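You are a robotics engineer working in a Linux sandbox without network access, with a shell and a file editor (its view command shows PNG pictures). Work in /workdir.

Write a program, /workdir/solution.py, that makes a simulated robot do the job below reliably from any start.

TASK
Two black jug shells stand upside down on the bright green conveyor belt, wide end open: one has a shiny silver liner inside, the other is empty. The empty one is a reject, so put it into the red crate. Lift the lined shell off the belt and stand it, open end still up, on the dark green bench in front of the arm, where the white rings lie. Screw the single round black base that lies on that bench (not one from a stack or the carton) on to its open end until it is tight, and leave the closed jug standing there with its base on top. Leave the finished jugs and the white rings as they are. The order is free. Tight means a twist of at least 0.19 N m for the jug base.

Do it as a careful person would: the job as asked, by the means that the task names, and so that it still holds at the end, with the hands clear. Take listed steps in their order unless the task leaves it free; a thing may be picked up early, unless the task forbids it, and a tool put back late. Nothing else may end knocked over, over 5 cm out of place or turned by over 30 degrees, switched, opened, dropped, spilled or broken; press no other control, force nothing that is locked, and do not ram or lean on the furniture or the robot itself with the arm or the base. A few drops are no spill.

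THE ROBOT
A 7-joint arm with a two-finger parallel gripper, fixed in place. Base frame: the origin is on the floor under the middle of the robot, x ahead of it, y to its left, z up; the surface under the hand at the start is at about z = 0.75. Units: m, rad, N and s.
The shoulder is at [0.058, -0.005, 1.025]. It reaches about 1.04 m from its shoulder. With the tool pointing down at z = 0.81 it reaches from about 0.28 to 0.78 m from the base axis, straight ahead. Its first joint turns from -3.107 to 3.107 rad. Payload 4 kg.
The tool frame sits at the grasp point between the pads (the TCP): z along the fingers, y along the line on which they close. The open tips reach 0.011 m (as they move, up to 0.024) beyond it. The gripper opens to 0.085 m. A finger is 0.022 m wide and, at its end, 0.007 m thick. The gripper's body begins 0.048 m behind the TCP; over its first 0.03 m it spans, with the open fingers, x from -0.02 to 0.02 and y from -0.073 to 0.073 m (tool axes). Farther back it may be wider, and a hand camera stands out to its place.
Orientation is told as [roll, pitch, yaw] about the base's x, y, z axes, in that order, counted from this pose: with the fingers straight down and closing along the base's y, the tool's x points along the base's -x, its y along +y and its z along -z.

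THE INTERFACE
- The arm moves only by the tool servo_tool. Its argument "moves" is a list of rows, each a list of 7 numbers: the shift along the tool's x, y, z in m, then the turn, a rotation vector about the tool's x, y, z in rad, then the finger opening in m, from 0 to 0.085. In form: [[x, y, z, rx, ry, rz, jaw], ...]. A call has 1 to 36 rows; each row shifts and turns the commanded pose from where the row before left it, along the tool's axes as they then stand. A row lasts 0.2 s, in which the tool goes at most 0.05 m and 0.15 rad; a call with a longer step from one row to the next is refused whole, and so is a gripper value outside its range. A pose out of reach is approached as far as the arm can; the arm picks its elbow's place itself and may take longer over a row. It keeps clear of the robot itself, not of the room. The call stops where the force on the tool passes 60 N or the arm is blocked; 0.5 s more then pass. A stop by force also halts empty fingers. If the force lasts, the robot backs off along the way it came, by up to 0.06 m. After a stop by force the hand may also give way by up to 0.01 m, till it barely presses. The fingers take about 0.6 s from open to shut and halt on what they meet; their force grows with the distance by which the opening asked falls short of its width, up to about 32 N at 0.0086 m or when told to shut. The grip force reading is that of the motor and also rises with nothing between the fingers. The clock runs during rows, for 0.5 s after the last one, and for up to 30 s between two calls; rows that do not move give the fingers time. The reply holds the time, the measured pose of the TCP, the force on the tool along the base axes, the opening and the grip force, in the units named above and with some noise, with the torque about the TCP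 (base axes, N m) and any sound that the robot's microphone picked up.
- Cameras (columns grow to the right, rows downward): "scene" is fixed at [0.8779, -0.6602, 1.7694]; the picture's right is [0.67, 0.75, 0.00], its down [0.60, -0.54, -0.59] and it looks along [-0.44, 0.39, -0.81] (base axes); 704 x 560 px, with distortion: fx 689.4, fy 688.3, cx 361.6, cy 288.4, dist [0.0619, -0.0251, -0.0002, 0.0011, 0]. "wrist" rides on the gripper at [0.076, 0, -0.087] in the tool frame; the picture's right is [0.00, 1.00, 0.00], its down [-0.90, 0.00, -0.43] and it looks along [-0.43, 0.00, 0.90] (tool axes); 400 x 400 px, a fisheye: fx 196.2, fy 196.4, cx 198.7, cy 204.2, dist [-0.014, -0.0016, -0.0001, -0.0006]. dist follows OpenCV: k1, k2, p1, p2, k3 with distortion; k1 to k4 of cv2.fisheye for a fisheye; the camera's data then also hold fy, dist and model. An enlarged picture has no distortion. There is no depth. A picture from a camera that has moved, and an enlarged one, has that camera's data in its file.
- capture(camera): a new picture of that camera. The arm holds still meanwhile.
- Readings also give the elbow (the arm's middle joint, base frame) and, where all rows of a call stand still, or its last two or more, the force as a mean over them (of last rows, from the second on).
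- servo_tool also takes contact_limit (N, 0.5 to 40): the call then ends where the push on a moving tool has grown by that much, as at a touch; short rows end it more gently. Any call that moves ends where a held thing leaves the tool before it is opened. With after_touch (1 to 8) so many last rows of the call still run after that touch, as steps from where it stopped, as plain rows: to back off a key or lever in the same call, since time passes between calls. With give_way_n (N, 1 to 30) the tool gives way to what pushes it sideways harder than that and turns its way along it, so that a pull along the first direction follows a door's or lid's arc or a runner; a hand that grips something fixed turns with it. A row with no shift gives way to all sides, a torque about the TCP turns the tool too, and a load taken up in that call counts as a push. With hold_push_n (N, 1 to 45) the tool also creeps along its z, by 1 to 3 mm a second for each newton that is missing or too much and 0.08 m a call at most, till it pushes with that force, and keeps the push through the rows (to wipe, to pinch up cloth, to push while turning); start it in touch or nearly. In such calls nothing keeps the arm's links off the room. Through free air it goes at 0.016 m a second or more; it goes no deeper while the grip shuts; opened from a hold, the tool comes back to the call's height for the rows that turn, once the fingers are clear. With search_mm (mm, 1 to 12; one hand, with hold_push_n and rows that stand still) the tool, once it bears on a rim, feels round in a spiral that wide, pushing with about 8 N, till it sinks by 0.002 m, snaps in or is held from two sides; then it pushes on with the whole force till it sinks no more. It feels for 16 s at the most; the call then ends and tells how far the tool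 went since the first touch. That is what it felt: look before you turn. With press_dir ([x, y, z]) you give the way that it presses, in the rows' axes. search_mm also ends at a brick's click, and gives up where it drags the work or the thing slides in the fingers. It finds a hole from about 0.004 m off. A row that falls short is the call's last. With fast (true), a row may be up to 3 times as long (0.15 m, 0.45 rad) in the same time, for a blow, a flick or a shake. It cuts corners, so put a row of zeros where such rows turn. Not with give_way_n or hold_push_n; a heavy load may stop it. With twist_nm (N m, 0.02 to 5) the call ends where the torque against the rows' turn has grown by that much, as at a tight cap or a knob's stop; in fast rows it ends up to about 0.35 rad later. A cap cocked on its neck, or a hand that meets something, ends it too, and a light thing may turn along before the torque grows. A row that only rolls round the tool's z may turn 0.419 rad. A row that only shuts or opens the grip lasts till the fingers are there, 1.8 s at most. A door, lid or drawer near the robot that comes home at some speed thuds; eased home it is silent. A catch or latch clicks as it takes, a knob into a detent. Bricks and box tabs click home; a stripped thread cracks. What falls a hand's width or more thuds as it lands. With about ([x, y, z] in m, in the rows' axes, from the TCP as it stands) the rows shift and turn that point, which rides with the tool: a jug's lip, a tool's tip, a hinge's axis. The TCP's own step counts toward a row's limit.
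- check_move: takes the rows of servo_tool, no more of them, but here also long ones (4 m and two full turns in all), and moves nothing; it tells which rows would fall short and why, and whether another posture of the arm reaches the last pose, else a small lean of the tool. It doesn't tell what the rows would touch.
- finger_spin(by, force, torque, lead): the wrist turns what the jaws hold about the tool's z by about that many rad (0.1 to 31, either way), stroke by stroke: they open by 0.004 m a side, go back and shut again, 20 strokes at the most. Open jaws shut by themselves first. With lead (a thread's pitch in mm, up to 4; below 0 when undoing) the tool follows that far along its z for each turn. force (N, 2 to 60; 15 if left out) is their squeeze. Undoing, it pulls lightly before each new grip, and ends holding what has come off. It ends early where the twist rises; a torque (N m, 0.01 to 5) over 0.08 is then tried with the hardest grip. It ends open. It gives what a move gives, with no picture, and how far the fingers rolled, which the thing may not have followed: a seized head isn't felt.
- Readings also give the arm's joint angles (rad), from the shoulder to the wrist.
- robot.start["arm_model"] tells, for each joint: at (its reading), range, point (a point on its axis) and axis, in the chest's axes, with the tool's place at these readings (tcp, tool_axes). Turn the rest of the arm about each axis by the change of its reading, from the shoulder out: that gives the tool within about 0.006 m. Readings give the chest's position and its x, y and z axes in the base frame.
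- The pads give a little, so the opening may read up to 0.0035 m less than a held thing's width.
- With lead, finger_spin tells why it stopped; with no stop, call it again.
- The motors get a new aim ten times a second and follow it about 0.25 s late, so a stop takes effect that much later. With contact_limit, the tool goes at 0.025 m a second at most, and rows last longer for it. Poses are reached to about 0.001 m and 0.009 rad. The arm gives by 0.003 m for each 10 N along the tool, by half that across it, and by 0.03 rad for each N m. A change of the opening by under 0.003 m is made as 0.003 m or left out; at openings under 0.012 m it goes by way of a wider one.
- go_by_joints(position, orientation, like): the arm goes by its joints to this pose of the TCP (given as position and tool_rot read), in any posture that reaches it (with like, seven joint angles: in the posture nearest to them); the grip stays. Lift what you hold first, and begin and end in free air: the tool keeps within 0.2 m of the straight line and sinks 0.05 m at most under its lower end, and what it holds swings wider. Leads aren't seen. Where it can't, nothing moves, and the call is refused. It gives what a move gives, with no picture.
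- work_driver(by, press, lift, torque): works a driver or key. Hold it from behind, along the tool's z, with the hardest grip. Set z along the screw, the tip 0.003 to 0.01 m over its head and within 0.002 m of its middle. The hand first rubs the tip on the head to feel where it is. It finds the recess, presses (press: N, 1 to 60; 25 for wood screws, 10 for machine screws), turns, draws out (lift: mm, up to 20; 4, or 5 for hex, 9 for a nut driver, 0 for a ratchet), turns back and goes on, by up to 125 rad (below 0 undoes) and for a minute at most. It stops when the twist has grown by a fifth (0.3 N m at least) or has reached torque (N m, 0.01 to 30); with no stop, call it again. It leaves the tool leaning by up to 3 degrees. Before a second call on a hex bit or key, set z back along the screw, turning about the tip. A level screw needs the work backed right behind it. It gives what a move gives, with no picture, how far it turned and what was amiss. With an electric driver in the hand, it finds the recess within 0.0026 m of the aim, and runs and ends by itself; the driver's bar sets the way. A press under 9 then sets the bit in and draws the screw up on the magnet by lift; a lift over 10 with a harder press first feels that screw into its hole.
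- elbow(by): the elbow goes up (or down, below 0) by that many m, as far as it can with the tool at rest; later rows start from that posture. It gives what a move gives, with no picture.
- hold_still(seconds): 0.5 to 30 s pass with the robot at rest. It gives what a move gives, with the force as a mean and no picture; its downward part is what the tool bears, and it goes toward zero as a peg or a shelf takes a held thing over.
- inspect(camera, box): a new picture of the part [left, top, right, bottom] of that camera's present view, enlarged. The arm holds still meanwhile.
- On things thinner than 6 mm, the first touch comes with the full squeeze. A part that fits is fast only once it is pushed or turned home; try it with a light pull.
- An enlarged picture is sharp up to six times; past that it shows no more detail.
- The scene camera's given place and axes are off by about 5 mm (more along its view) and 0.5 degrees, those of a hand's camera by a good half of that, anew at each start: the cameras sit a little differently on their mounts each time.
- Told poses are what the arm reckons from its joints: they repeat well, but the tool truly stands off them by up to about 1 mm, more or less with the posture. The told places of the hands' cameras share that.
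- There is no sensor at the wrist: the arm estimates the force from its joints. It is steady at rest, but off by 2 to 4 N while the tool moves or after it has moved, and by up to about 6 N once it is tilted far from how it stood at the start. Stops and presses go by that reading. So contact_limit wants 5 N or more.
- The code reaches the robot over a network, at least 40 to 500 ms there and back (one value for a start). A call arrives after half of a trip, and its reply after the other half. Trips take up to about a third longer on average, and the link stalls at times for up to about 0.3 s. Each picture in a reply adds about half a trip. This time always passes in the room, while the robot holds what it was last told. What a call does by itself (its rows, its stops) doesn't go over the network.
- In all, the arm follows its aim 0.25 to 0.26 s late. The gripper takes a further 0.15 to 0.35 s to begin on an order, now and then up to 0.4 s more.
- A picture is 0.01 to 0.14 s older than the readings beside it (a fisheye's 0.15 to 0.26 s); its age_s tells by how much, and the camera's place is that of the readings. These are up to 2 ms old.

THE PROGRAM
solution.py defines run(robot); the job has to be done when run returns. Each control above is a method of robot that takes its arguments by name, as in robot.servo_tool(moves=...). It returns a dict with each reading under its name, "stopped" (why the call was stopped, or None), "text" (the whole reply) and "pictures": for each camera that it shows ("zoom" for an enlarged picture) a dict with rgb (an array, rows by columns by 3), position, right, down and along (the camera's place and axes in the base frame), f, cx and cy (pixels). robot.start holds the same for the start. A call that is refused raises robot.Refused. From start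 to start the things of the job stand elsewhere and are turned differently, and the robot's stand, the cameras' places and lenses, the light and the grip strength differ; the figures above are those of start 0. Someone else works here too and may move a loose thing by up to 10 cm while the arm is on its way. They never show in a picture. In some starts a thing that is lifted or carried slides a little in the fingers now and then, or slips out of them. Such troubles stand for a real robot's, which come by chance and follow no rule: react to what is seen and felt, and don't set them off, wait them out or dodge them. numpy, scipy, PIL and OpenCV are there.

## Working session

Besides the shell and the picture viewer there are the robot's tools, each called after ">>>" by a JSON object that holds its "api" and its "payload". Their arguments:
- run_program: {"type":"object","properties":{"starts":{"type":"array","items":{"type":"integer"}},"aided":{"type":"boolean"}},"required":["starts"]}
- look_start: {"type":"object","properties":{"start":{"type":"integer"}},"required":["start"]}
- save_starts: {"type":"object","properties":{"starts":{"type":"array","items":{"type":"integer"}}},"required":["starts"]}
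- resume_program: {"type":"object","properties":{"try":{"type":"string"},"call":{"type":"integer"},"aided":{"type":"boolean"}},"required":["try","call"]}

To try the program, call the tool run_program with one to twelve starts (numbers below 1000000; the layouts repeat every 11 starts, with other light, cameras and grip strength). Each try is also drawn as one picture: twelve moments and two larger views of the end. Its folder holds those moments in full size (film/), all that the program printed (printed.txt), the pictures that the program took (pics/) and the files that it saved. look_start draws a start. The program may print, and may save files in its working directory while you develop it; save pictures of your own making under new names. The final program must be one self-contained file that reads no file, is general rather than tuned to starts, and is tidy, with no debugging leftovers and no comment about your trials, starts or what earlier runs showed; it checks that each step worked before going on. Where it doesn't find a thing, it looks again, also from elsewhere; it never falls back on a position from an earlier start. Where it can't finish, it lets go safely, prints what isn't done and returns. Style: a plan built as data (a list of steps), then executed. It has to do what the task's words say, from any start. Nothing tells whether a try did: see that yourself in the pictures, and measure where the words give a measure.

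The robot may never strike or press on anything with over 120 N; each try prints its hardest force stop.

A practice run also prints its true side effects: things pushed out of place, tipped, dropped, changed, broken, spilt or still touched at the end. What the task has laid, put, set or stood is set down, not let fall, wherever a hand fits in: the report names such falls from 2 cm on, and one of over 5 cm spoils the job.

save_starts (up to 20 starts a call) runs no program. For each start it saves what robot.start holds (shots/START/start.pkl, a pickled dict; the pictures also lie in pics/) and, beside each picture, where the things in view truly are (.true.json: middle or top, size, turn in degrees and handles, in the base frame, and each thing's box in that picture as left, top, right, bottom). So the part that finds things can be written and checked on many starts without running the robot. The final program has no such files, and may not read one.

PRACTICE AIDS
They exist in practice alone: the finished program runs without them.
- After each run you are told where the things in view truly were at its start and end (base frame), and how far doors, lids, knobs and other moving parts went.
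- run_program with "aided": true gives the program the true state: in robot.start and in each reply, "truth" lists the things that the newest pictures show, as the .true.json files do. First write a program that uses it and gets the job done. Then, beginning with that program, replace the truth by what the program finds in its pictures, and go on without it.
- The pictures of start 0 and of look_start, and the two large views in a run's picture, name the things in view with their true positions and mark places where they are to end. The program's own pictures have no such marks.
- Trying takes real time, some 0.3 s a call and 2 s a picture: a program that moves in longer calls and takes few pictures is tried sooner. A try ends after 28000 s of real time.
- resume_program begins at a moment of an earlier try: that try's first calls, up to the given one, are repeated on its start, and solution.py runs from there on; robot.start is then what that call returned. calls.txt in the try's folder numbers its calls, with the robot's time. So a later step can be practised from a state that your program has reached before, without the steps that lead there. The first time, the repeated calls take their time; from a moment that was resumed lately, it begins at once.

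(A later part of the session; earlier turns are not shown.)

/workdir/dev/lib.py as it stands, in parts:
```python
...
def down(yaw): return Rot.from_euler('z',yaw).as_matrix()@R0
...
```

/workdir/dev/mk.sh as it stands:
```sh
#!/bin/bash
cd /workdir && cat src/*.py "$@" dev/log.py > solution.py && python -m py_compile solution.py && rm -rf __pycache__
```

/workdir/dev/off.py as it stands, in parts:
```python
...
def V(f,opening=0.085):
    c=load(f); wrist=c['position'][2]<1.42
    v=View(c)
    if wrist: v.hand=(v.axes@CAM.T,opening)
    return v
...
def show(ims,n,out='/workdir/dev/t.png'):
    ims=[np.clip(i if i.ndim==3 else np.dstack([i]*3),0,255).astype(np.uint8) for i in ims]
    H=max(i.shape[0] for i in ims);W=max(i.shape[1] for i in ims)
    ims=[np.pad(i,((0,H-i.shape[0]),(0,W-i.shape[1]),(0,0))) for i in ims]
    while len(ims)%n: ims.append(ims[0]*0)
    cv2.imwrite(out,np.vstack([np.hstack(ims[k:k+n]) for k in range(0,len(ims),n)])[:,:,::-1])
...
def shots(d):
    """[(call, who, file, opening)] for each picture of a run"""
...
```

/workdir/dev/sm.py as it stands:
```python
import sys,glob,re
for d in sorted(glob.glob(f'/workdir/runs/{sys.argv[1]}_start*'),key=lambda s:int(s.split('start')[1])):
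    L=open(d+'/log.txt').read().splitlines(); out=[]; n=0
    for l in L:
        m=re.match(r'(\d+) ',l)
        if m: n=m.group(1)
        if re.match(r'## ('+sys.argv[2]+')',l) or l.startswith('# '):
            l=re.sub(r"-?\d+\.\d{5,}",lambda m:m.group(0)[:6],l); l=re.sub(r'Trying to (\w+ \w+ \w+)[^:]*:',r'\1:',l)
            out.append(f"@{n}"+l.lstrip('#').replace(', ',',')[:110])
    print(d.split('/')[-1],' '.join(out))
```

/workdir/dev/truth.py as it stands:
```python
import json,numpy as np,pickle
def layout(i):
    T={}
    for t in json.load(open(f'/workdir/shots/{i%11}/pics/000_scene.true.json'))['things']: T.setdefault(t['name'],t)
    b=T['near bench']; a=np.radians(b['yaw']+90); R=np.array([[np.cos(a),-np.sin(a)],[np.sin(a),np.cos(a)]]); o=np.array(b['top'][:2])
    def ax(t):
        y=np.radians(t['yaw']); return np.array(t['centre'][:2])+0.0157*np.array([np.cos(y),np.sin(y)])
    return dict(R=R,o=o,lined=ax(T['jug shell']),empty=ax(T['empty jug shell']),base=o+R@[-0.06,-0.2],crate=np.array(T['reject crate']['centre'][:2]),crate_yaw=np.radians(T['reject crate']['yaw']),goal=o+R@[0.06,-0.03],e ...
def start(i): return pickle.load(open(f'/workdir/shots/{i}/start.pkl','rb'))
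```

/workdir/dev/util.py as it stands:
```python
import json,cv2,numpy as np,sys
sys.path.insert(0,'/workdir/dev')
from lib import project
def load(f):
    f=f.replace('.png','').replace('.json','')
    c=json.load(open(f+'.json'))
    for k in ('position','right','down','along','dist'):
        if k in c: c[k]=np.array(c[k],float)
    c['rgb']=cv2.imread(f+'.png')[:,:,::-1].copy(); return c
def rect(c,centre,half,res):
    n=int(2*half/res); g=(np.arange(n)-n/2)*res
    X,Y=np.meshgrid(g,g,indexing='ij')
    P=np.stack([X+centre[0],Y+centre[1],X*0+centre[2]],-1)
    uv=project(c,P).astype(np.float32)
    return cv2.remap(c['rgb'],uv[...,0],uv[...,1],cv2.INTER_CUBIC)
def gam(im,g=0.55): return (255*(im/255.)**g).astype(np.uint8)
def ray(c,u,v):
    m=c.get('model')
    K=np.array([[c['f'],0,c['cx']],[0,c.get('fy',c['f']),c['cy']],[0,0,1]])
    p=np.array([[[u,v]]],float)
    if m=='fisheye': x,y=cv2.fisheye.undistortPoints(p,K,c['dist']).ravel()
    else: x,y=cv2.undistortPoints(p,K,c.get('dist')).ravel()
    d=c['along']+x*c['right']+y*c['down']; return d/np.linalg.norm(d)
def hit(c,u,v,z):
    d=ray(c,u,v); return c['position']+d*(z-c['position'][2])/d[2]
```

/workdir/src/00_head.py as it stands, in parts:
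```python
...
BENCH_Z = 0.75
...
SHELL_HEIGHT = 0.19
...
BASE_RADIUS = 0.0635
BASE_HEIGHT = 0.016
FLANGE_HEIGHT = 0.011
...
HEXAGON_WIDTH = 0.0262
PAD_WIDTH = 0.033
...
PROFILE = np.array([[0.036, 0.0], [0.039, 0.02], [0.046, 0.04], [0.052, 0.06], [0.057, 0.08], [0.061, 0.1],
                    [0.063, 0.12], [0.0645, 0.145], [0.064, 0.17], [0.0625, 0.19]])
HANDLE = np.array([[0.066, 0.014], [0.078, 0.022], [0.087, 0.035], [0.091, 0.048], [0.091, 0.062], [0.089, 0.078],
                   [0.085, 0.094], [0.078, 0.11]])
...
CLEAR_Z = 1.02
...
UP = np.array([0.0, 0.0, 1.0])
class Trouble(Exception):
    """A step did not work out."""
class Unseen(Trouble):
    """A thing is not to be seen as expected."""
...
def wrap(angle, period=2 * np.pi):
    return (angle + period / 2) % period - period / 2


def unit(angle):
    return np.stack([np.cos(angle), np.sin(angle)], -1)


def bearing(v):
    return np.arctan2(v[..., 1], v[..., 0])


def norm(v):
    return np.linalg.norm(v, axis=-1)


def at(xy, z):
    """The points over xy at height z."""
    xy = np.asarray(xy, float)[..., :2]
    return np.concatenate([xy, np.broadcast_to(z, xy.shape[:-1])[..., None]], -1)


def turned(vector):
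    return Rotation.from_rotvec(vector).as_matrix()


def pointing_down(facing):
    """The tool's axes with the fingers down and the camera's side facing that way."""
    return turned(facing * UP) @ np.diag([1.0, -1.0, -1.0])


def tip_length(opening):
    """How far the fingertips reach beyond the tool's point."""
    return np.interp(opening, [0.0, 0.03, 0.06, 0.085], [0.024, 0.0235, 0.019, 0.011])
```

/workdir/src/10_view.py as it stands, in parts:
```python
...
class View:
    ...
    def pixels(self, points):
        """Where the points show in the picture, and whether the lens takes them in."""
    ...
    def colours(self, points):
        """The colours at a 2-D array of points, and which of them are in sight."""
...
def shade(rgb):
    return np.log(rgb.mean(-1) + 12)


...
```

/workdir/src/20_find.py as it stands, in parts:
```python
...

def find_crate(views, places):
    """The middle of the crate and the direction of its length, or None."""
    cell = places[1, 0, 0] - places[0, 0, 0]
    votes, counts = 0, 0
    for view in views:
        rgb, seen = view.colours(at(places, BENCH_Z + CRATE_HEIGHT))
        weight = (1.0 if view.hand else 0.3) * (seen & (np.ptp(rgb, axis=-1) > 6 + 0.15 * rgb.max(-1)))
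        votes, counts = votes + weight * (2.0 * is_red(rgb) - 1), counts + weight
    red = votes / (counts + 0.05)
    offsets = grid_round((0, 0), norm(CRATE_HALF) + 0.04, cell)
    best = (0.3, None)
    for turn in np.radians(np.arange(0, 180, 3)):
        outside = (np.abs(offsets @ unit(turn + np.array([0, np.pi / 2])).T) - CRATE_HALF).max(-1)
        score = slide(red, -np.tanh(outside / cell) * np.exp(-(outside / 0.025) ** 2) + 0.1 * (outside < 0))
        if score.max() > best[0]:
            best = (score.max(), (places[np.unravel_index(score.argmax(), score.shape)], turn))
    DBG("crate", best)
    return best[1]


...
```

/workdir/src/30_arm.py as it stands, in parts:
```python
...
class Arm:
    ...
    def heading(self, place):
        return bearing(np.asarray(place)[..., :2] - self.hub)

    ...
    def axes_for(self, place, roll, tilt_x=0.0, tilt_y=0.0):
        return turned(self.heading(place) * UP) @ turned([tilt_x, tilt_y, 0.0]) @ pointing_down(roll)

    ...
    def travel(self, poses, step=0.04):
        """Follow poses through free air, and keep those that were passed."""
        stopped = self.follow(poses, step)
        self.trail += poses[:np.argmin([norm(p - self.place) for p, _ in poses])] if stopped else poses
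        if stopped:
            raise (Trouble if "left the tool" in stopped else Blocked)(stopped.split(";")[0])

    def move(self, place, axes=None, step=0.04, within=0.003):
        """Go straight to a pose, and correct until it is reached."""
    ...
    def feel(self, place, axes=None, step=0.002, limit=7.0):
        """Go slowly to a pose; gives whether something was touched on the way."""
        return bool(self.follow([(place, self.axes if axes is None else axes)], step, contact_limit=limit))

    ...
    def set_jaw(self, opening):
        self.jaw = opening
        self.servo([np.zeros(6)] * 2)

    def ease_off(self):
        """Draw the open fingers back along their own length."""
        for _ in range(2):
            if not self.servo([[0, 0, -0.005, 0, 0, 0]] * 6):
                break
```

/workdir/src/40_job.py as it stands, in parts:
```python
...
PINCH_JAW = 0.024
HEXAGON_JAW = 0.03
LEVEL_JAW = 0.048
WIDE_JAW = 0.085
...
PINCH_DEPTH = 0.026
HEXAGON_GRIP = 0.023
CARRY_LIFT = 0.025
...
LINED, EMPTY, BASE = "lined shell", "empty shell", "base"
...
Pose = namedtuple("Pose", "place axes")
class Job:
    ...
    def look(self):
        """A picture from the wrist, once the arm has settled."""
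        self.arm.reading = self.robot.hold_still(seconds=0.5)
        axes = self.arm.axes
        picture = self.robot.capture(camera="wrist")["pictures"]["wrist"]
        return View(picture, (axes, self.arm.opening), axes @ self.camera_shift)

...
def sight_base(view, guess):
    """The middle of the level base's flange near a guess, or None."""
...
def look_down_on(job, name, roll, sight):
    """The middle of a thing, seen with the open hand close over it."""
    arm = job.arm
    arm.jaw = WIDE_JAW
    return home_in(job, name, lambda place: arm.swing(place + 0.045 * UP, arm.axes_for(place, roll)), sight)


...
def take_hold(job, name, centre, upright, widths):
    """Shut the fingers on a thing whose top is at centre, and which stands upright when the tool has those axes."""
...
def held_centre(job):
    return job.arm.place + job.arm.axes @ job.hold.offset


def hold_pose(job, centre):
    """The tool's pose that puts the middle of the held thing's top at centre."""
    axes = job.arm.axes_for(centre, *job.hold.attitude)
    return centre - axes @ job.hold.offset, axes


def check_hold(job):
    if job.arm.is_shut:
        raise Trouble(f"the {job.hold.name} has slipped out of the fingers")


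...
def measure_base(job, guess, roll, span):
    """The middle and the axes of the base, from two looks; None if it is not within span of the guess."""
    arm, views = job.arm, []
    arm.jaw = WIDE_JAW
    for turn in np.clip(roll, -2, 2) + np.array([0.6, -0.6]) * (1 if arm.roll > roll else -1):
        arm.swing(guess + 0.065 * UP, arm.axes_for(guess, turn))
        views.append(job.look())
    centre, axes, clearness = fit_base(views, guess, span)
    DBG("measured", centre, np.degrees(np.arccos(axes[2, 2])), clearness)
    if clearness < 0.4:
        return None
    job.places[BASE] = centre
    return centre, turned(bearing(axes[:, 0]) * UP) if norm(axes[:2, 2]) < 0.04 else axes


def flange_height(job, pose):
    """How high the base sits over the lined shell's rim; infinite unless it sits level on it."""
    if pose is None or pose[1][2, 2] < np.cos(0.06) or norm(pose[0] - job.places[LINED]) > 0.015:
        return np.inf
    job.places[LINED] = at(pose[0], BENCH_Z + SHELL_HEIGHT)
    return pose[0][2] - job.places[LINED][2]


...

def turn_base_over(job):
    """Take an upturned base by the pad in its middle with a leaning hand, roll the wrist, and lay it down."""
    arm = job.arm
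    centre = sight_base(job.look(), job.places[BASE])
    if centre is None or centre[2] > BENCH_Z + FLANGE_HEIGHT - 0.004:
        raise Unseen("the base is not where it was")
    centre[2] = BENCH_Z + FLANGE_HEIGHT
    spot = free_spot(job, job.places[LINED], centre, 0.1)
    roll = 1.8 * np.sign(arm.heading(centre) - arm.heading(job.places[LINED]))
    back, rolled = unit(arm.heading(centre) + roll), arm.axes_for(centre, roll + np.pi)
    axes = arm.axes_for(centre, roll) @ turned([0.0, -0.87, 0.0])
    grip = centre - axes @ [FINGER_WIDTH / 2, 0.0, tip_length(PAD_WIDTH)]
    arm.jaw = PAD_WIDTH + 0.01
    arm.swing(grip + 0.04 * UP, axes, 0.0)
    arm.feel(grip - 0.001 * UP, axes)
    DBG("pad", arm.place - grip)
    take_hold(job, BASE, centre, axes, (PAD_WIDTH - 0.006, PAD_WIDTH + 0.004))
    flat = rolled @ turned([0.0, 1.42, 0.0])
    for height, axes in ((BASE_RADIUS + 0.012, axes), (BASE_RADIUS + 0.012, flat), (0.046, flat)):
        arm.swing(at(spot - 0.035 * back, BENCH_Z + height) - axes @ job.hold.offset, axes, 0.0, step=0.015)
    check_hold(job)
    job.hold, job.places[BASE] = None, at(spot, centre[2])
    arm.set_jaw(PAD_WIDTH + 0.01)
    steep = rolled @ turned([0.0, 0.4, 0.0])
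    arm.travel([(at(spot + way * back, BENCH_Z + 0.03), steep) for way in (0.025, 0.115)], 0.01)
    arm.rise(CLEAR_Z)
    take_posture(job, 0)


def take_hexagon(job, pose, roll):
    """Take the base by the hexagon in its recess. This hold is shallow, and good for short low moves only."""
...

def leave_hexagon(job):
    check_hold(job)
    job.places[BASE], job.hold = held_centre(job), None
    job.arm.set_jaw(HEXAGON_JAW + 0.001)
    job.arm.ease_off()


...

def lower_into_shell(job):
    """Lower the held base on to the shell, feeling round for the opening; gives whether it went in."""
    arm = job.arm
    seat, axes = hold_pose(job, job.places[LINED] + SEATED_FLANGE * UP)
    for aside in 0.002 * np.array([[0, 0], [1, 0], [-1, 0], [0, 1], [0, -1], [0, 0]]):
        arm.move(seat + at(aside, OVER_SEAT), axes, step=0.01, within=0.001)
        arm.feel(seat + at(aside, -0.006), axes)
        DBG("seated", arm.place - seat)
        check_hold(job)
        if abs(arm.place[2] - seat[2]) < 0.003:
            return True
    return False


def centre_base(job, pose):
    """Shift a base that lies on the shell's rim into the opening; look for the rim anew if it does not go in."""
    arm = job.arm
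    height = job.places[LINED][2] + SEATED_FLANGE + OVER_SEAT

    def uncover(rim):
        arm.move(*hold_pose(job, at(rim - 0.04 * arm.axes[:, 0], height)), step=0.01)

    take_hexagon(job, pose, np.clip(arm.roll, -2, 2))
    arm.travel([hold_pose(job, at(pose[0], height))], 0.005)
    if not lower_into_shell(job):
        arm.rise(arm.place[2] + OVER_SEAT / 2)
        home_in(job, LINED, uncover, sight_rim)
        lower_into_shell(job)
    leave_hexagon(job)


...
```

```bash
cd /workdir && python dev/sm.py 034 'recess|seated|ledge|pinch|laid|expected|measured'; grep -h "lay_base_on_shell" runs/034_start*/log.txt | grep -o "out of reach.*" | head; python - <<'E'
exec(open('/workdir/dev/off.py').read())
ims=[]
for s in (114,115,124):
    for x in shots(f'034_start{s}'):
        if x[1].split('<')[1]=='lay_base_on_shell':
            im=gam(cv2.imread(x[2])[:,:,::-1],0.7)
            if 'scene' in x[2]:
                v=V(x[2]); L=layout(s); u,w,_=v.pixels(at(L['o']+L['R']@[0,-0.06],0.93)); u,w=int(u),int(w); im=cv2.resize(im[max(w-130,0):w+130,max(u-130,0):u+130],(400,400))
            ims.append(im)
show(ims[:12],4)
E
```

```text
034_start114 @53 measured [0.3487,-0.4012,0.761] 1.1116 0.7842 @57 recess 0.0 [-0.0001,-0.0001,-0.0005] @60 ledge [-0.0001,-0.0008,-0.0001] @68 pinch [0.0006,-0.0004,-0.0004] @69 set the base: the fingers have not got hold of the base @81 measured [0.472,-0.2096,0.9259] 36.139 0.2335 @92 measured [0.3218,-0.3553,0.7606] 2.3585 0.7465 @94 recess 0.0 [-0.0007,0.0001,0.0009] @97 ledge [0.0004,0.0003,0.0016] @105 pinch [0.0011,0.0005,0.0004] @112 laid [0.0007,-0.001,-0.0005] @112 expected [0.4349,-0.2206,0.9524] @124 measured [0.435,-0.221,0.9507] 0.4793 0.8918 @126 recess 0.0 [0.0006,-0.0,-0.0005] @132 seated [0.0,-0.0002,0.0002] @140 measured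 [0.4605,-0.206,0.9445] 0.4346 0.7858
034_start115 @53 measured [0.0338,-0.4584,0.7611] 0.6511 0.7839 @55 recess 0.0 [-0.0004,-0.0004,0.0001] @58 ledge [0.0001,-0.0004,-0.0] @66 pinch [-0.0005,0.0003,-0.0002] @73 laid [-0.0005,-0.0002,-0.0007] @73 expected [0.2226,-0.3928,0.9505] @85 measured [0.2234,-0.3924,0.9501] 0.6131 0.8773 @87 recess 0.0 [-0.0003,-0.0001,0.001] @91 seated [0.0006,-0.0001,-0.0008] @99 measured [0.2504,-0.3994,0.9441] 0.4875 0.8147
034_start124 @53 measured [0.2984,-0.301,0.7607] 0.776 0.7367 @56 recess 0.0 [0.0007,-0.0001,0.0035] @59 recess 0.0012 [0.0002,-0.0005,0.0] @61 set the base: stopped in row 5: the held thing left the tool @73 measured [0.4175,-0.1086,0.9262] 34.6526 0.2298 @84 measured [0.2875,-0.3054,0.7607] 0.7938 0.7346 @86 recess 0.0 [0.0011,0.0003,0.0002] @89 ledge [0.0007,-0.0002,-0.0001] @97 pinch [-0.0006,0.0005,-0.0001] @104 laid [-0.0,-0.0002,-0.0006] @104 expected [0.3866,-0.124,0.9506] @116 measured [0.3861,-0.1247,0.9504] 0.2166 0.8665 @119 recess 0.0 [-0.0001,-0.0003,0.0004] @124 seated [0.0002,0.0003,-0.0004] @132 measured [0.4079,-0.1031,0.9443] 0.8027 0.7292
```

View /workdir/dev/t.png

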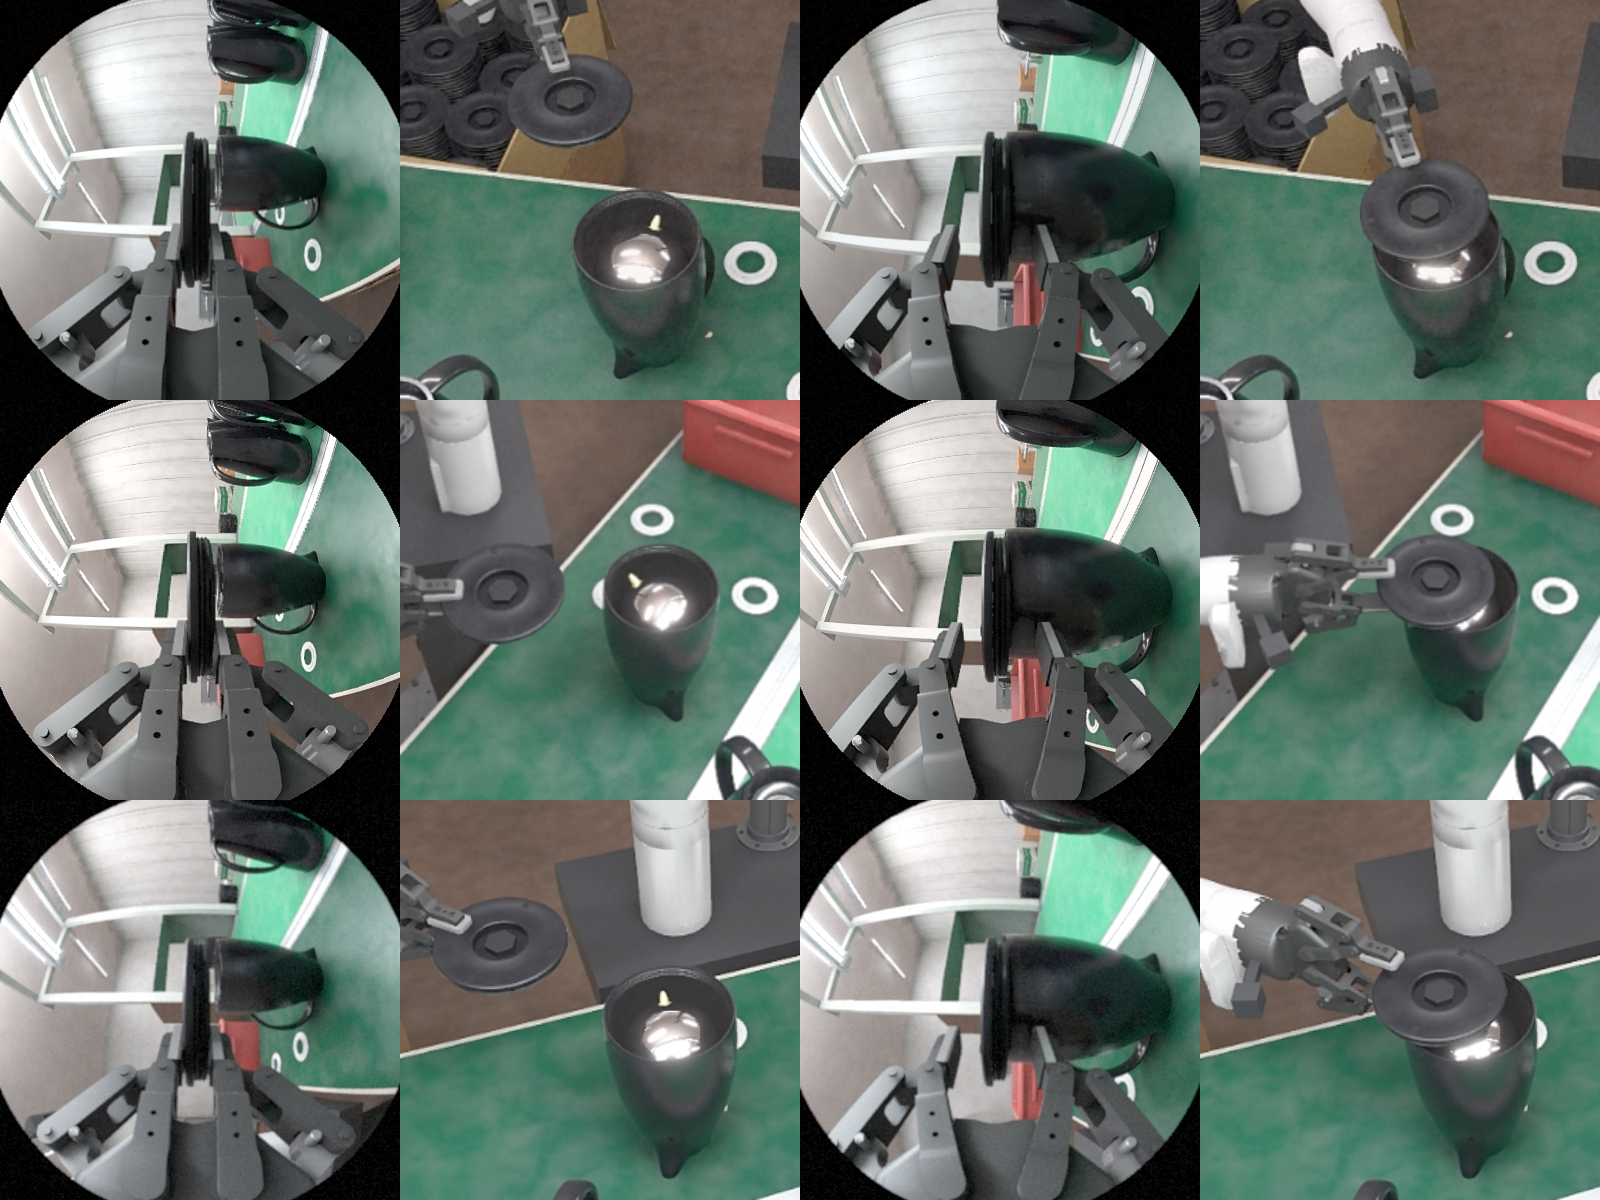

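```bash
cd /workdir && python - <<'E'
p='src/20_find.py'; s=open(p).read()
s=s.replace('''def find_crate(''','''def outline_contrast(view, foot, profile):
    """How clearly the flanks of a dark round thing with this profile show where expected; the fainter one counts."""
    ray = foot[:2] - view.eye[:2]
    contrasts = []
    for side in (-1, 1):
        outward = unit(bearing(ray) + side * np.arccos(-profile[:, 0] / norm(ray)))
        radii = profile[:, :1] + np.array([-0.012, 0.012])[:, None, None]
        rgb, seen = view.colours(at(foot[:2] + radii * outward, foot[2] + profile[:, 1]))
        if seen.all():
            contrasts.append(np.median(np.diff(shade(rgb), axis=0)))
    DBG("outline", np.array(contrasts))
    return min(contrasts, default=0.0)


def find_crate(''')
open(p,'w').write(s)
p='src/00_head.py'; s=open(p).read()
s=s.replace("HANDLE = ","BASE_PROFILE = np.array([[0.06, 0.003], [0.06, 0.006], [0.0635, 0.01]])\nHANDLE = ")
open(p,'w').write(s)

p='src/30_arm.py'; s=open(p).read()
s=s.replace("[[0, 0, -0.005, 0, 0, 0]] * 6","[[0, 0, -0.005, 0, 0, 0]] * 8")
open(p,'w').write(s)

p='src/40_job.py'; s=open(p).read()
a=s.index('def turn_base_over'); b=s.index('def lower_into_shell')
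s=s[:a]+'''def take_screw(job, pose, roll, width):
    """Take the base by the screw in its middle. This hold is shallow, and good for short low moves only."""
    arm, normal = job.arm, pose.axes[:, 2]
    axes = max((pose.axes @ pointing_down((k + 0.5) * np.pi / 3) for k in range(6)),
               key=lambda option: option[:, 0] @ arm.axes_for(pose.place, roll)[:, 0])
    arm.jaw = width + 0.004
    for aside in (0.0, 0.0012, -0.0012, 0.0024, -0.0024):
        grip = pose.place + aside * axes[:, 1] + SCREW_GRIP * normal
        arm.move(grip + 0.009 * normal, axes, within=0.0008)
        arm.feel(grip - 0.001 * normal, axes, step=0.001)
        DBG("recess", aside, arm.place - grip)
        if (arm.place - grip) @ normal < 0.002:
            break
        arm.move(grip + 0.009 * normal, axes)
    else:
        raise Trouble("the fingers do not get down beside the base's screw")
    take_hold(job, BASE, pose.place, pointing_down(bearing(axes[:, 0])), (width - 0.004, width + 0.003))
    job.hold = job.hold._replace(offset=job.hold.offset * [1, 0, 1])


def release_base(job, gap):
    check_hold(job)
    job.places[BASE], job.hold = held_centre(job), None
    job.arm.set_jaw(job.arm.opening + gap)
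    job.arm.ease_off()


def slide_base_to_ledge(job):
    """Slide the base till it juts out over the bench's edge; gives whether it lies upside down."""
    arm, guess = job.arm, job.places[BASE]
    roll = np.clip(wrap(bearing(guess - job.places[LINED]) - arm.heading(guess)), -1.8, 1.8)
    pose = measure_base(job, guess, roll, 0.03)
    upturned = pose is None
    if upturned:
        flange = sight_base(job.look(), guess)
        if flange is None or norm(flange - guess) > 0.03 or flange[2] > BENCH_Z + FLANGE_HEIGHT - 0.004:
            raise Unseen("the base is not where it was")
        pose = Pose(at(flange, BENCH_Z + FLANGE_HEIGHT), np.eye(3))
    take_screw(job, pose, roll, PAD_WIDTH if upturned else HEXAGON_WIDTH)
    arm.move(at(job.ledge.place - arm.axes @ job.hold.offset, arm.place[2] + 0.001), step=0.01)
    release_base(job, 0.004)
    return upturned


def pinch_base(job, upturned):
    """Pinch the jutting base deeply with a level hand, and lift it the right way up."""
    arm, centre, inward = job.arm, job.places[BASE], job.ledge.axes[:, 2]
    grip = at(centre, BENCH_Z + BASE_HEIGHT / 2) + (PINCH_DEPTH - BASE_RADIUS - tip_length(BASE_HEIGHT)) * inward
    before, high = grip - 0.045 * inward, BENCH_Z + 0.15
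    arm.jaw = LEVEL_JAW
    arm.travel([(at(arm.place, CLEAR_Z), arm.axes), (at(before, 0.96), job.ledge.axes)])
    quarter = np.sign(arm.reading["joint angles"][6]) * np.pi / 2
    turns = [job.ledge.axes @ turned(k * quarter * UP) for k in range(3 if upturned else 1)]
    arm.travel([(at(before, high), axes) for axes in turns])
    seen = sight_base(job.look(), centre)
    if seen is None or norm(seen[:2] - centre[:2]) > 0.02:
        raise Unseen("the base is not where it was")
    arm.move(before, turns[-1], step=0.025)
    arm.feel(grip, turns[-1], step=0.004)
    DBG("pinch", arm.place - grip, seen - centre)
    take_hold(job, BASE, centre, turns[0], (BASE_HEIGHT - 0.004, BASE_HEIGHT + 0.004))
    arm.travel([(at(grip, high), axes) for axes in turns[::-1]], 0.025)


def lay_base_on_shell(job):
    """Bring the base from the bench, and lay it on the shell's rim as far in as the lower finger allows."""
    arm = job.arm
    upturned = slide_base_to_ledge(job)
    look_down_on(job, LINED, wrap(bearing(job.ledge.axes[:, 0]) - arm.heading(job.places[LINED])), sight_rim)
    upright, rim = arm.axes, job.places[LINED]
    pinch_base(job, upturned)
    axes = hold_pose(job, rim)[1]
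    place = rim + BASE_HEIGHT / 2 * UP - (BASE_RADIUS + tip_length(BASE_HEIGHT) + 0.004) * axes[:, 2]
    arm.travel([(place + at(0.14 * unit(bearing(job.places[BASE] - rim)), 0.025), axes)], 0.025)
    arm.move(place + 0.018 * UP, axes, step=0.02)
    view = job.look()
    if min(outline_contrast(view, rim - SHELL_HEIGHT * UP, PROFILE[4:-1]),
           outline_contrast(view, at(held_centre(job), arm.place[2] - BASE_HEIGHT / 2), BASE_PROFILE)) < -9:
        raise Unseen("the base is not over the shell")
    arm.feel(place - 0.002 * UP, axes)
    DBG("laid", arm.place - place, held_centre(job))
    release_base(job, LEVEL_JAW - BASE_HEIGHT)
    arm.travel([(at(arm.place, CLEAR_Z), axes), (at(rim, CLEAR_Z), upright)])


'''+s[b:]
s=s.replace("    take_hexagon(job, pose, np.clip(arm.roll, -2, 2))\n    arm.travel([hold_pose(job, at(pose[0], height))], 0.005)","    take_screw(job, pose, np.clip(arm.roll, -2, 2), HEXAGON_WIDTH)\n    arm.travel([hold_pose(job, at(pose.place, height))], 0.005)")
s=s.replace("    leave_hexagon(job)\n","    release_base(job, 0.004)\n")
s=s.replace("HEXAGON_JAW = 0.03\n","").replace("HEXAGON_GRIP","SCREW_GRIP")
s=s.replace("    return centre, turned(bearing(axes[:, 0]) * UP) if norm(axes[:2, 2]) < 0.04 else axes","    return Pose(centre, turned(bearing(axes[:, 0]) * UP) if norm(axes[:2, 2]) < 0.05 else axes)")
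s=s.replace("pose[1][2, 2]","pose.axes[2, 2]").replace("pose[0]","pose.place")
open(p,'w').write(s)
E
dev/mk.sh; python - <<'E'
exec(open('/workdir/dev/off.py').read())
import ast
def DBG(*a): print(a[1],end=' ')
for s in (114,115,124):
    T=open(f'/workdir/runs/034_start{s}/log.txt').read()
    cal=ast.literal_eval(re.findall(r'## calibration (\[[^]]*\])',T)[-1]); exp=np.array(ast.literal_eval(re.findall(r'## expected (\[[^]]*\])',T)[-1])); rim=np.array(ast.literal_eval(re.findall(r'## measured (\[[^]]*\])',T)[-1]))
    x=[x for x in shots(f'034_start{s}') if x[1].startswith('look<lay_base')][-1]
    v=V(x[2],0.016); v.eye=v.eye+v.hand[0]@np.array(cal[2:])
    for d in [(0,0),(0.02,0),(-0.02,0),(0,0.02),(0,-0.02),(0.025,0.025),(0.03,-0.01)]:
        print(d,end=' '); outline_contrast(v,at(rim[:2]+d,0.75),PROFILE[4:-1]); outline_contrast(v,at(exp[:2]+d,0.94),BASE_PROFILE); print(' | ',end='')
    print()
E
```

```text
(0, 0) [1.9084] [1.8095]  | (0.02, 0) [0.8316] [0.2892]  | (-0.02, 0) [1.7724] [2.3506]  | (0, 0.02) [0.4545] [0.8355]  | (0, -0.02) [0.0223] [0.0229]  | (0.025, 0.025) [1.5859] [2.2146]  | (0.03, -0.01) [0.047] [0.0696]  | 
(0, 0) [1.7526] [1.748]  | (0.02, 0) [1.6122] [1.7533]  | (-0.02, 0) [1.7373] [1.7558]  | (0, 0.02) [0.1074] [0.7164]  | (0, -0.02) [0.0294] [0.0703]  | (0.025, 0.025) [-0.3462] [0.6862]  | (0.03, -0.01) [1.2903] [1.2183]  | 
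(0, 0) [1.5215] [1.0308]  | (0.02, 0) [0.0485] [0.8828]  | (-0.02, 0) [1.1976] [0.5761]  | (0, 0.02) [1.4842] [1.4003]  | (0, -0.02) [0.1063] [1.0097]  | (0.025, 0.025) [1.2107] [0.8832]  | (0.03, -0.01) [-0.0211] [0.6548]  | 
```

```bash
cd /workdir && ls src dev && wc -l src/*.py && cat src/00_head.py src/30_arm.py
```

```text
dev:
e1.py
e2.py
e3.py
e4.py
fit.py
lg.py
lib.py
log.py
lt.sh
m0.png
m1.png
m1.py
mk.sh
mont.py
off.py
old
res.py
sm.py
t.png
t1.py
t2.py
t3.py
t4.py
t5.py
tile.py
truth.py
util.py
x.py

src:
00_head.py
10_view.py
20_find.py
25_fit.py
30_arm.py
40_job.py
   86 src/00_head.py
  127 src/10_view.py
  149 src/20_find.py
   73 src/25_fit.py
  149 src/30_arm.py
  615 src/40_job.py
 1199 total
"""Close the lined jug shell with its base on the bench, and crate the empty shell."""
from collections import namedtuple

import cv2
import numpy as np
from scipy import ndimage, optimize
from scipy.spatial.transform import Rotation

# Sizes of the parts, in m. Heights count from the surface that a part stands on.
BENCH_Z = 0.75
BELT_Z = 0.753
EDGE_STRIP = 0.008
SHELL_HEIGHT = 0.19
RIM_RADIUS = 0.0613
BASE_RADIUS = 0.0635
BASE_HEIGHT = 0.016
FLANGE_HEIGHT = 0.011
RECESS_RADIUS = 0.0268
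HEXAGON_WIDTH = 0.0262
PAD_WIDTH = 0.033
FINGER_WIDTH = 0.022
CAMERA_OUT = 0.076
CAMERA_BACK = 0.087
CRATE_HALF = np.array([0.18, 0.13])
CRATE_HEIGHT = 0.14
PROFILE = np.array([[0.036, 0.0], [0.039, 0.02], [0.046, 0.04], [0.052, 0.06], [0.057, 0.08], [0.061, 0.1],
                    [0.063, 0.12], [0.0645, 0.145], [0.064, 0.17], [0.0625, 0.19]])
BASE_PROFILE = np.array([[0.06, 0.003], [0.06, 0.006], [0.0635, 0.01]])
HANDLE = np.array([[0.066, 0.014], [0.078, 0.022], [0.087, 0.035], [0.091, 0.048], [0.091, 0.062], [0.089, 0.078],
                   [0.085, 0.094], [0.078, 0.11]])
SHOULDER_Z = 1.025
FULL_STRETCH = 0.715
HAND_LENGTH = 0.298
FREE_REACH = 0.42
CLEAR_Z = 1.02
TURNING_Z = 1.06
UP = np.array([0.0, 0.0, 1.0])


class Trouble(Exception):
    """A step did not work out."""


class Unseen(Trouble):
    """A thing is not to be seen as expected."""


class Blocked(Trouble):
    """The arm ran into something."""


def wrap(angle, period=2 * np.pi):
    return (angle + period / 2) % period - period / 2


def unit(angle):
    return np.stack([np.cos(angle), np.sin(angle)], -1)


def bearing(v):
    return np.arctan2(v[..., 1], v[..., 0])


def norm(v):
    return np.linalg.norm(v, axis=-1)


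def at(xy, z):
    """The points over xy at height z."""
    xy = np.asarray(xy, float)[..., :2]
    return np.concatenate([xy, np.broadcast_to(z, xy.shape[:-1])[..., None]], -1)


def turned(vector):
    return Rotation.from_rotvec(vector).as_matrix()


def pointing_down(facing):
    """The tool's axes with the fingers down and the camera's side facing that way."""
    return turned(facing * UP) @ np.diag([1.0, -1.0, -1.0])


def tip_length(opening):
    """How far the fingertips reach beyond the tool's point."""
    return np.interp(opening, [0.0, 0.03, 0.06, 0.085], [0.024, 0.0235, 0.019, 0.011])



# ---------------------------------------------------------------- the arm

class Arm:
    """Moves in base coordinates on top of servo_tool, and keeps the last readings."""

    def __init__(self, robot):
        self.robot = robot
        self.reading = robot.start
        self.jaw = WIDE_JAW
        self.trail = []
        self.hub = np.array(robot.start["arm_model"]["point"][0][:2])

    @property
    def place(self):
        return np.array(self.reading["position"])

    @property
    def axes(self):
        return Rotation.from_euler("xyz", self.reading["tool_rot"]).as_matrix() @ pointing_down(np.pi)

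    @property
    def opening(self):
        return self.reading["opening"]

    @property
    def is_shut(self):
        return self.opening < 0.0015

    @property
    def roll(self):
        last_joint = self.reading["joint angles"][6]
        return last_joint + wrap(self.attitude(self.place, self.axes)[0] - last_joint)

    def heading(self, place):
        return bearing(np.asarray(place)[..., :2] - self.hub)

    def reach(self, place):
        return norm(np.asarray(place)[..., :2] - self.hub)

    def out(self, heading, reach, z):
        return at(self.hub + reach * unit(heading), z)

    def attitude(self, place, axes):
        """The tool's roll from the middle of the wrist's range and its two tilts, as the arm sees them at a place."""
        local = turned(-self.heading(place) * UP) @ axes
        tilt = np.cross(-UP, local[:, 2])
        tilt *= np.arctan2(norm(tilt), -local[2, 2]) / (norm(tilt) + 1e-12)
        return np.array([bearing(turned(-tilt) @ local[:, 0]), *tilt[:2]])

    def axes_for(self, place, roll, tilt_x=0.0, tilt_y=0.0):
        return turned(self.heading(place) * UP) @ turned([tilt_x, tilt_y, 0.0]) @ pointing_down(roll)

    def stretch(self, place, axes):
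        """How far the wrist is from the shoulder at a pose."""
        return norm(place - HAND_LENGTH * axes[:, 2] - at(self.hub, SHOULDER_Z))

    def ceiling(self, place, axes):
        """How high the tool gets over a place, with these axes."""
        wrist = at(place, 0.0) - HAND_LENGTH * axes[:, 2]
        return SHOULDER_Z + np.sqrt(max(FULL_STRETCH ** 2 - self.reach(wrist) ** 2, 0)) - wrist[2]

    def arc(self, place, attitude, end_place, end_attitude, step=0.04):
        """Poses on the way round the arm's own axis, within the wrist's range."""
        a = np.array([self.heading(place), self.reach(place), place[2], *attitude])
        b = np.array([self.heading(end_place), self.reach(end_place), end_place[2], *end_attitude])
        way = b - a
        count = max(norm([way[0] * max(a[1], b[1]), *way[1:3]]) / step, norm([way[0] + way[3], *way[4:]]) / 0.135)
        poses = []
        for values in np.linspace(a, b, int(count) + 2):
            poses.append((self.out(*values[:3]), self.axes_for(self.out(*values[:3]), *values[3:])))
        return poses

    def servo(self, rows, **options):
        """Run rows of shifts and turns; gives why they were stopped, if they were."""
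        for first in range(0, len(rows), 36):
            moves = [[*map(float, row), float(self.jaw)] for row in rows[first:first + 36]]
            self.reading = self.robot.servo_tool(moves=moves, **options)
            if self.reading["stopped"]:
                break
        return self.reading["stopped"]

    def follow(self, poses, step, **options):
        """Go through the poses (place, axes) in straight lines; gives why it stopped, if it did."""
        rows, place, axes = [], self.place, self.axes
        for next_place, next_axes in poses:
            shift, spin = next_place - place, Rotation.from_matrix(axes.T @ next_axes).as_rotvec()
            count = int(max(norm(shift) / step, norm(spin) / 0.145)) + 1
            rows += [[*(shift @ axes @ turned(spin * i / count) / count), *(spin / count)] for i in range(count)]
            place, axes = next_place, next_axes
        return self.servo(rows, **options)

    def travel(self, poses, step=0.04):
        """Follow poses through free air, and keep those that were passed."""
        stopped = self.follow(poses, step)
        self.trail += poses[:np.argmin([norm(p - self.place) for p, _ in poses])] if stopped else poses
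        if stopped:
            raise (Trouble if "left the tool" in stopped else Blocked)(stopped.split(";")[0])

    def move(self, place, axes=None, step=0.04, within=0.003):
        """Go straight to a pose, and correct until it is reached."""
        axes = self.axes if axes is None else axes
        for _ in range(4):
            self.travel([(place, axes)], step)
            if norm(self.place - place) < within:
                return
        if norm(self.place - place) > 0.005:
            raise Trouble("the arm does not reach the place")

    def rise(self, z, step=0.04):
        z = min(z, self.ceiling(self.place, self.axes))
        if self.place[2] < z - 0.003:
            self.move(at(self.place, z), step=step)

    def swing(self, place, axes, height=CLEAR_Z, step=0.04):
        """Go to a pose, no lower than a height unless the way is short; wide turns are made close to the arm's axis."""
        start, end = self.place, place
        if norm(end[:2] - start[:2]) > 0.03:
            start, end = at(start, max(start[2], height)), at(end, max(end[2], height))
        stops = [(start, [self.roll, *self.attitude(start, self.axes)[1:]]), (end, self.attitude(end, axes))]
        if abs(self.heading(end) - self.heading(start)) > 0.15 and max(self.reach(start), self.reach(end)) > 0.5:
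            stops[1:1] = [(self.out(self.heading(p), min(self.reach(p), FREE_REACH), max(p[2], TURNING_Z)), attitude)
                          for p, attitude in stops]
        lowest = min(self.place[2], place[2])
        poses = [(at(p, min(p[2], max(self.ceiling(p, a), lowest))), a)
                 for first, second in zip(stops, stops[1:]) for p, a in self.arc(*first, *second, step)]
        self.travel(poses + [(place, axes)], step)
        if norm(self.place - place) > 0.008:
            raise Trouble("the arm does not reach the place")

    def feel(self, place, axes=None, step=0.002, limit=7.0):
        """Go slowly to a pose; gives whether something was touched on the way."""
        return bool(self.follow([(place, self.axes if axes is None else axes)], step, contact_limit=limit))

    def spin(self, angle, step, **options):
        """Turn about the tool's own axis, clockwise from above for a positive angle."""
        count = int(abs(angle) / step) + 1
        return self.servo([[0, 0, 0, 0, 0, angle / count]] * count, **options)

    def set_jaw(self, opening):
        self.jaw = opening
        self.servo([np.zeros(6)] * 2)

    def ease_off(self):
        """Draw the open fingers back along their own length."""
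        for _ in range(2):
            if not self.servo([[0, 0, -0.005, 0, 0, 0]] * 8):
                break
```

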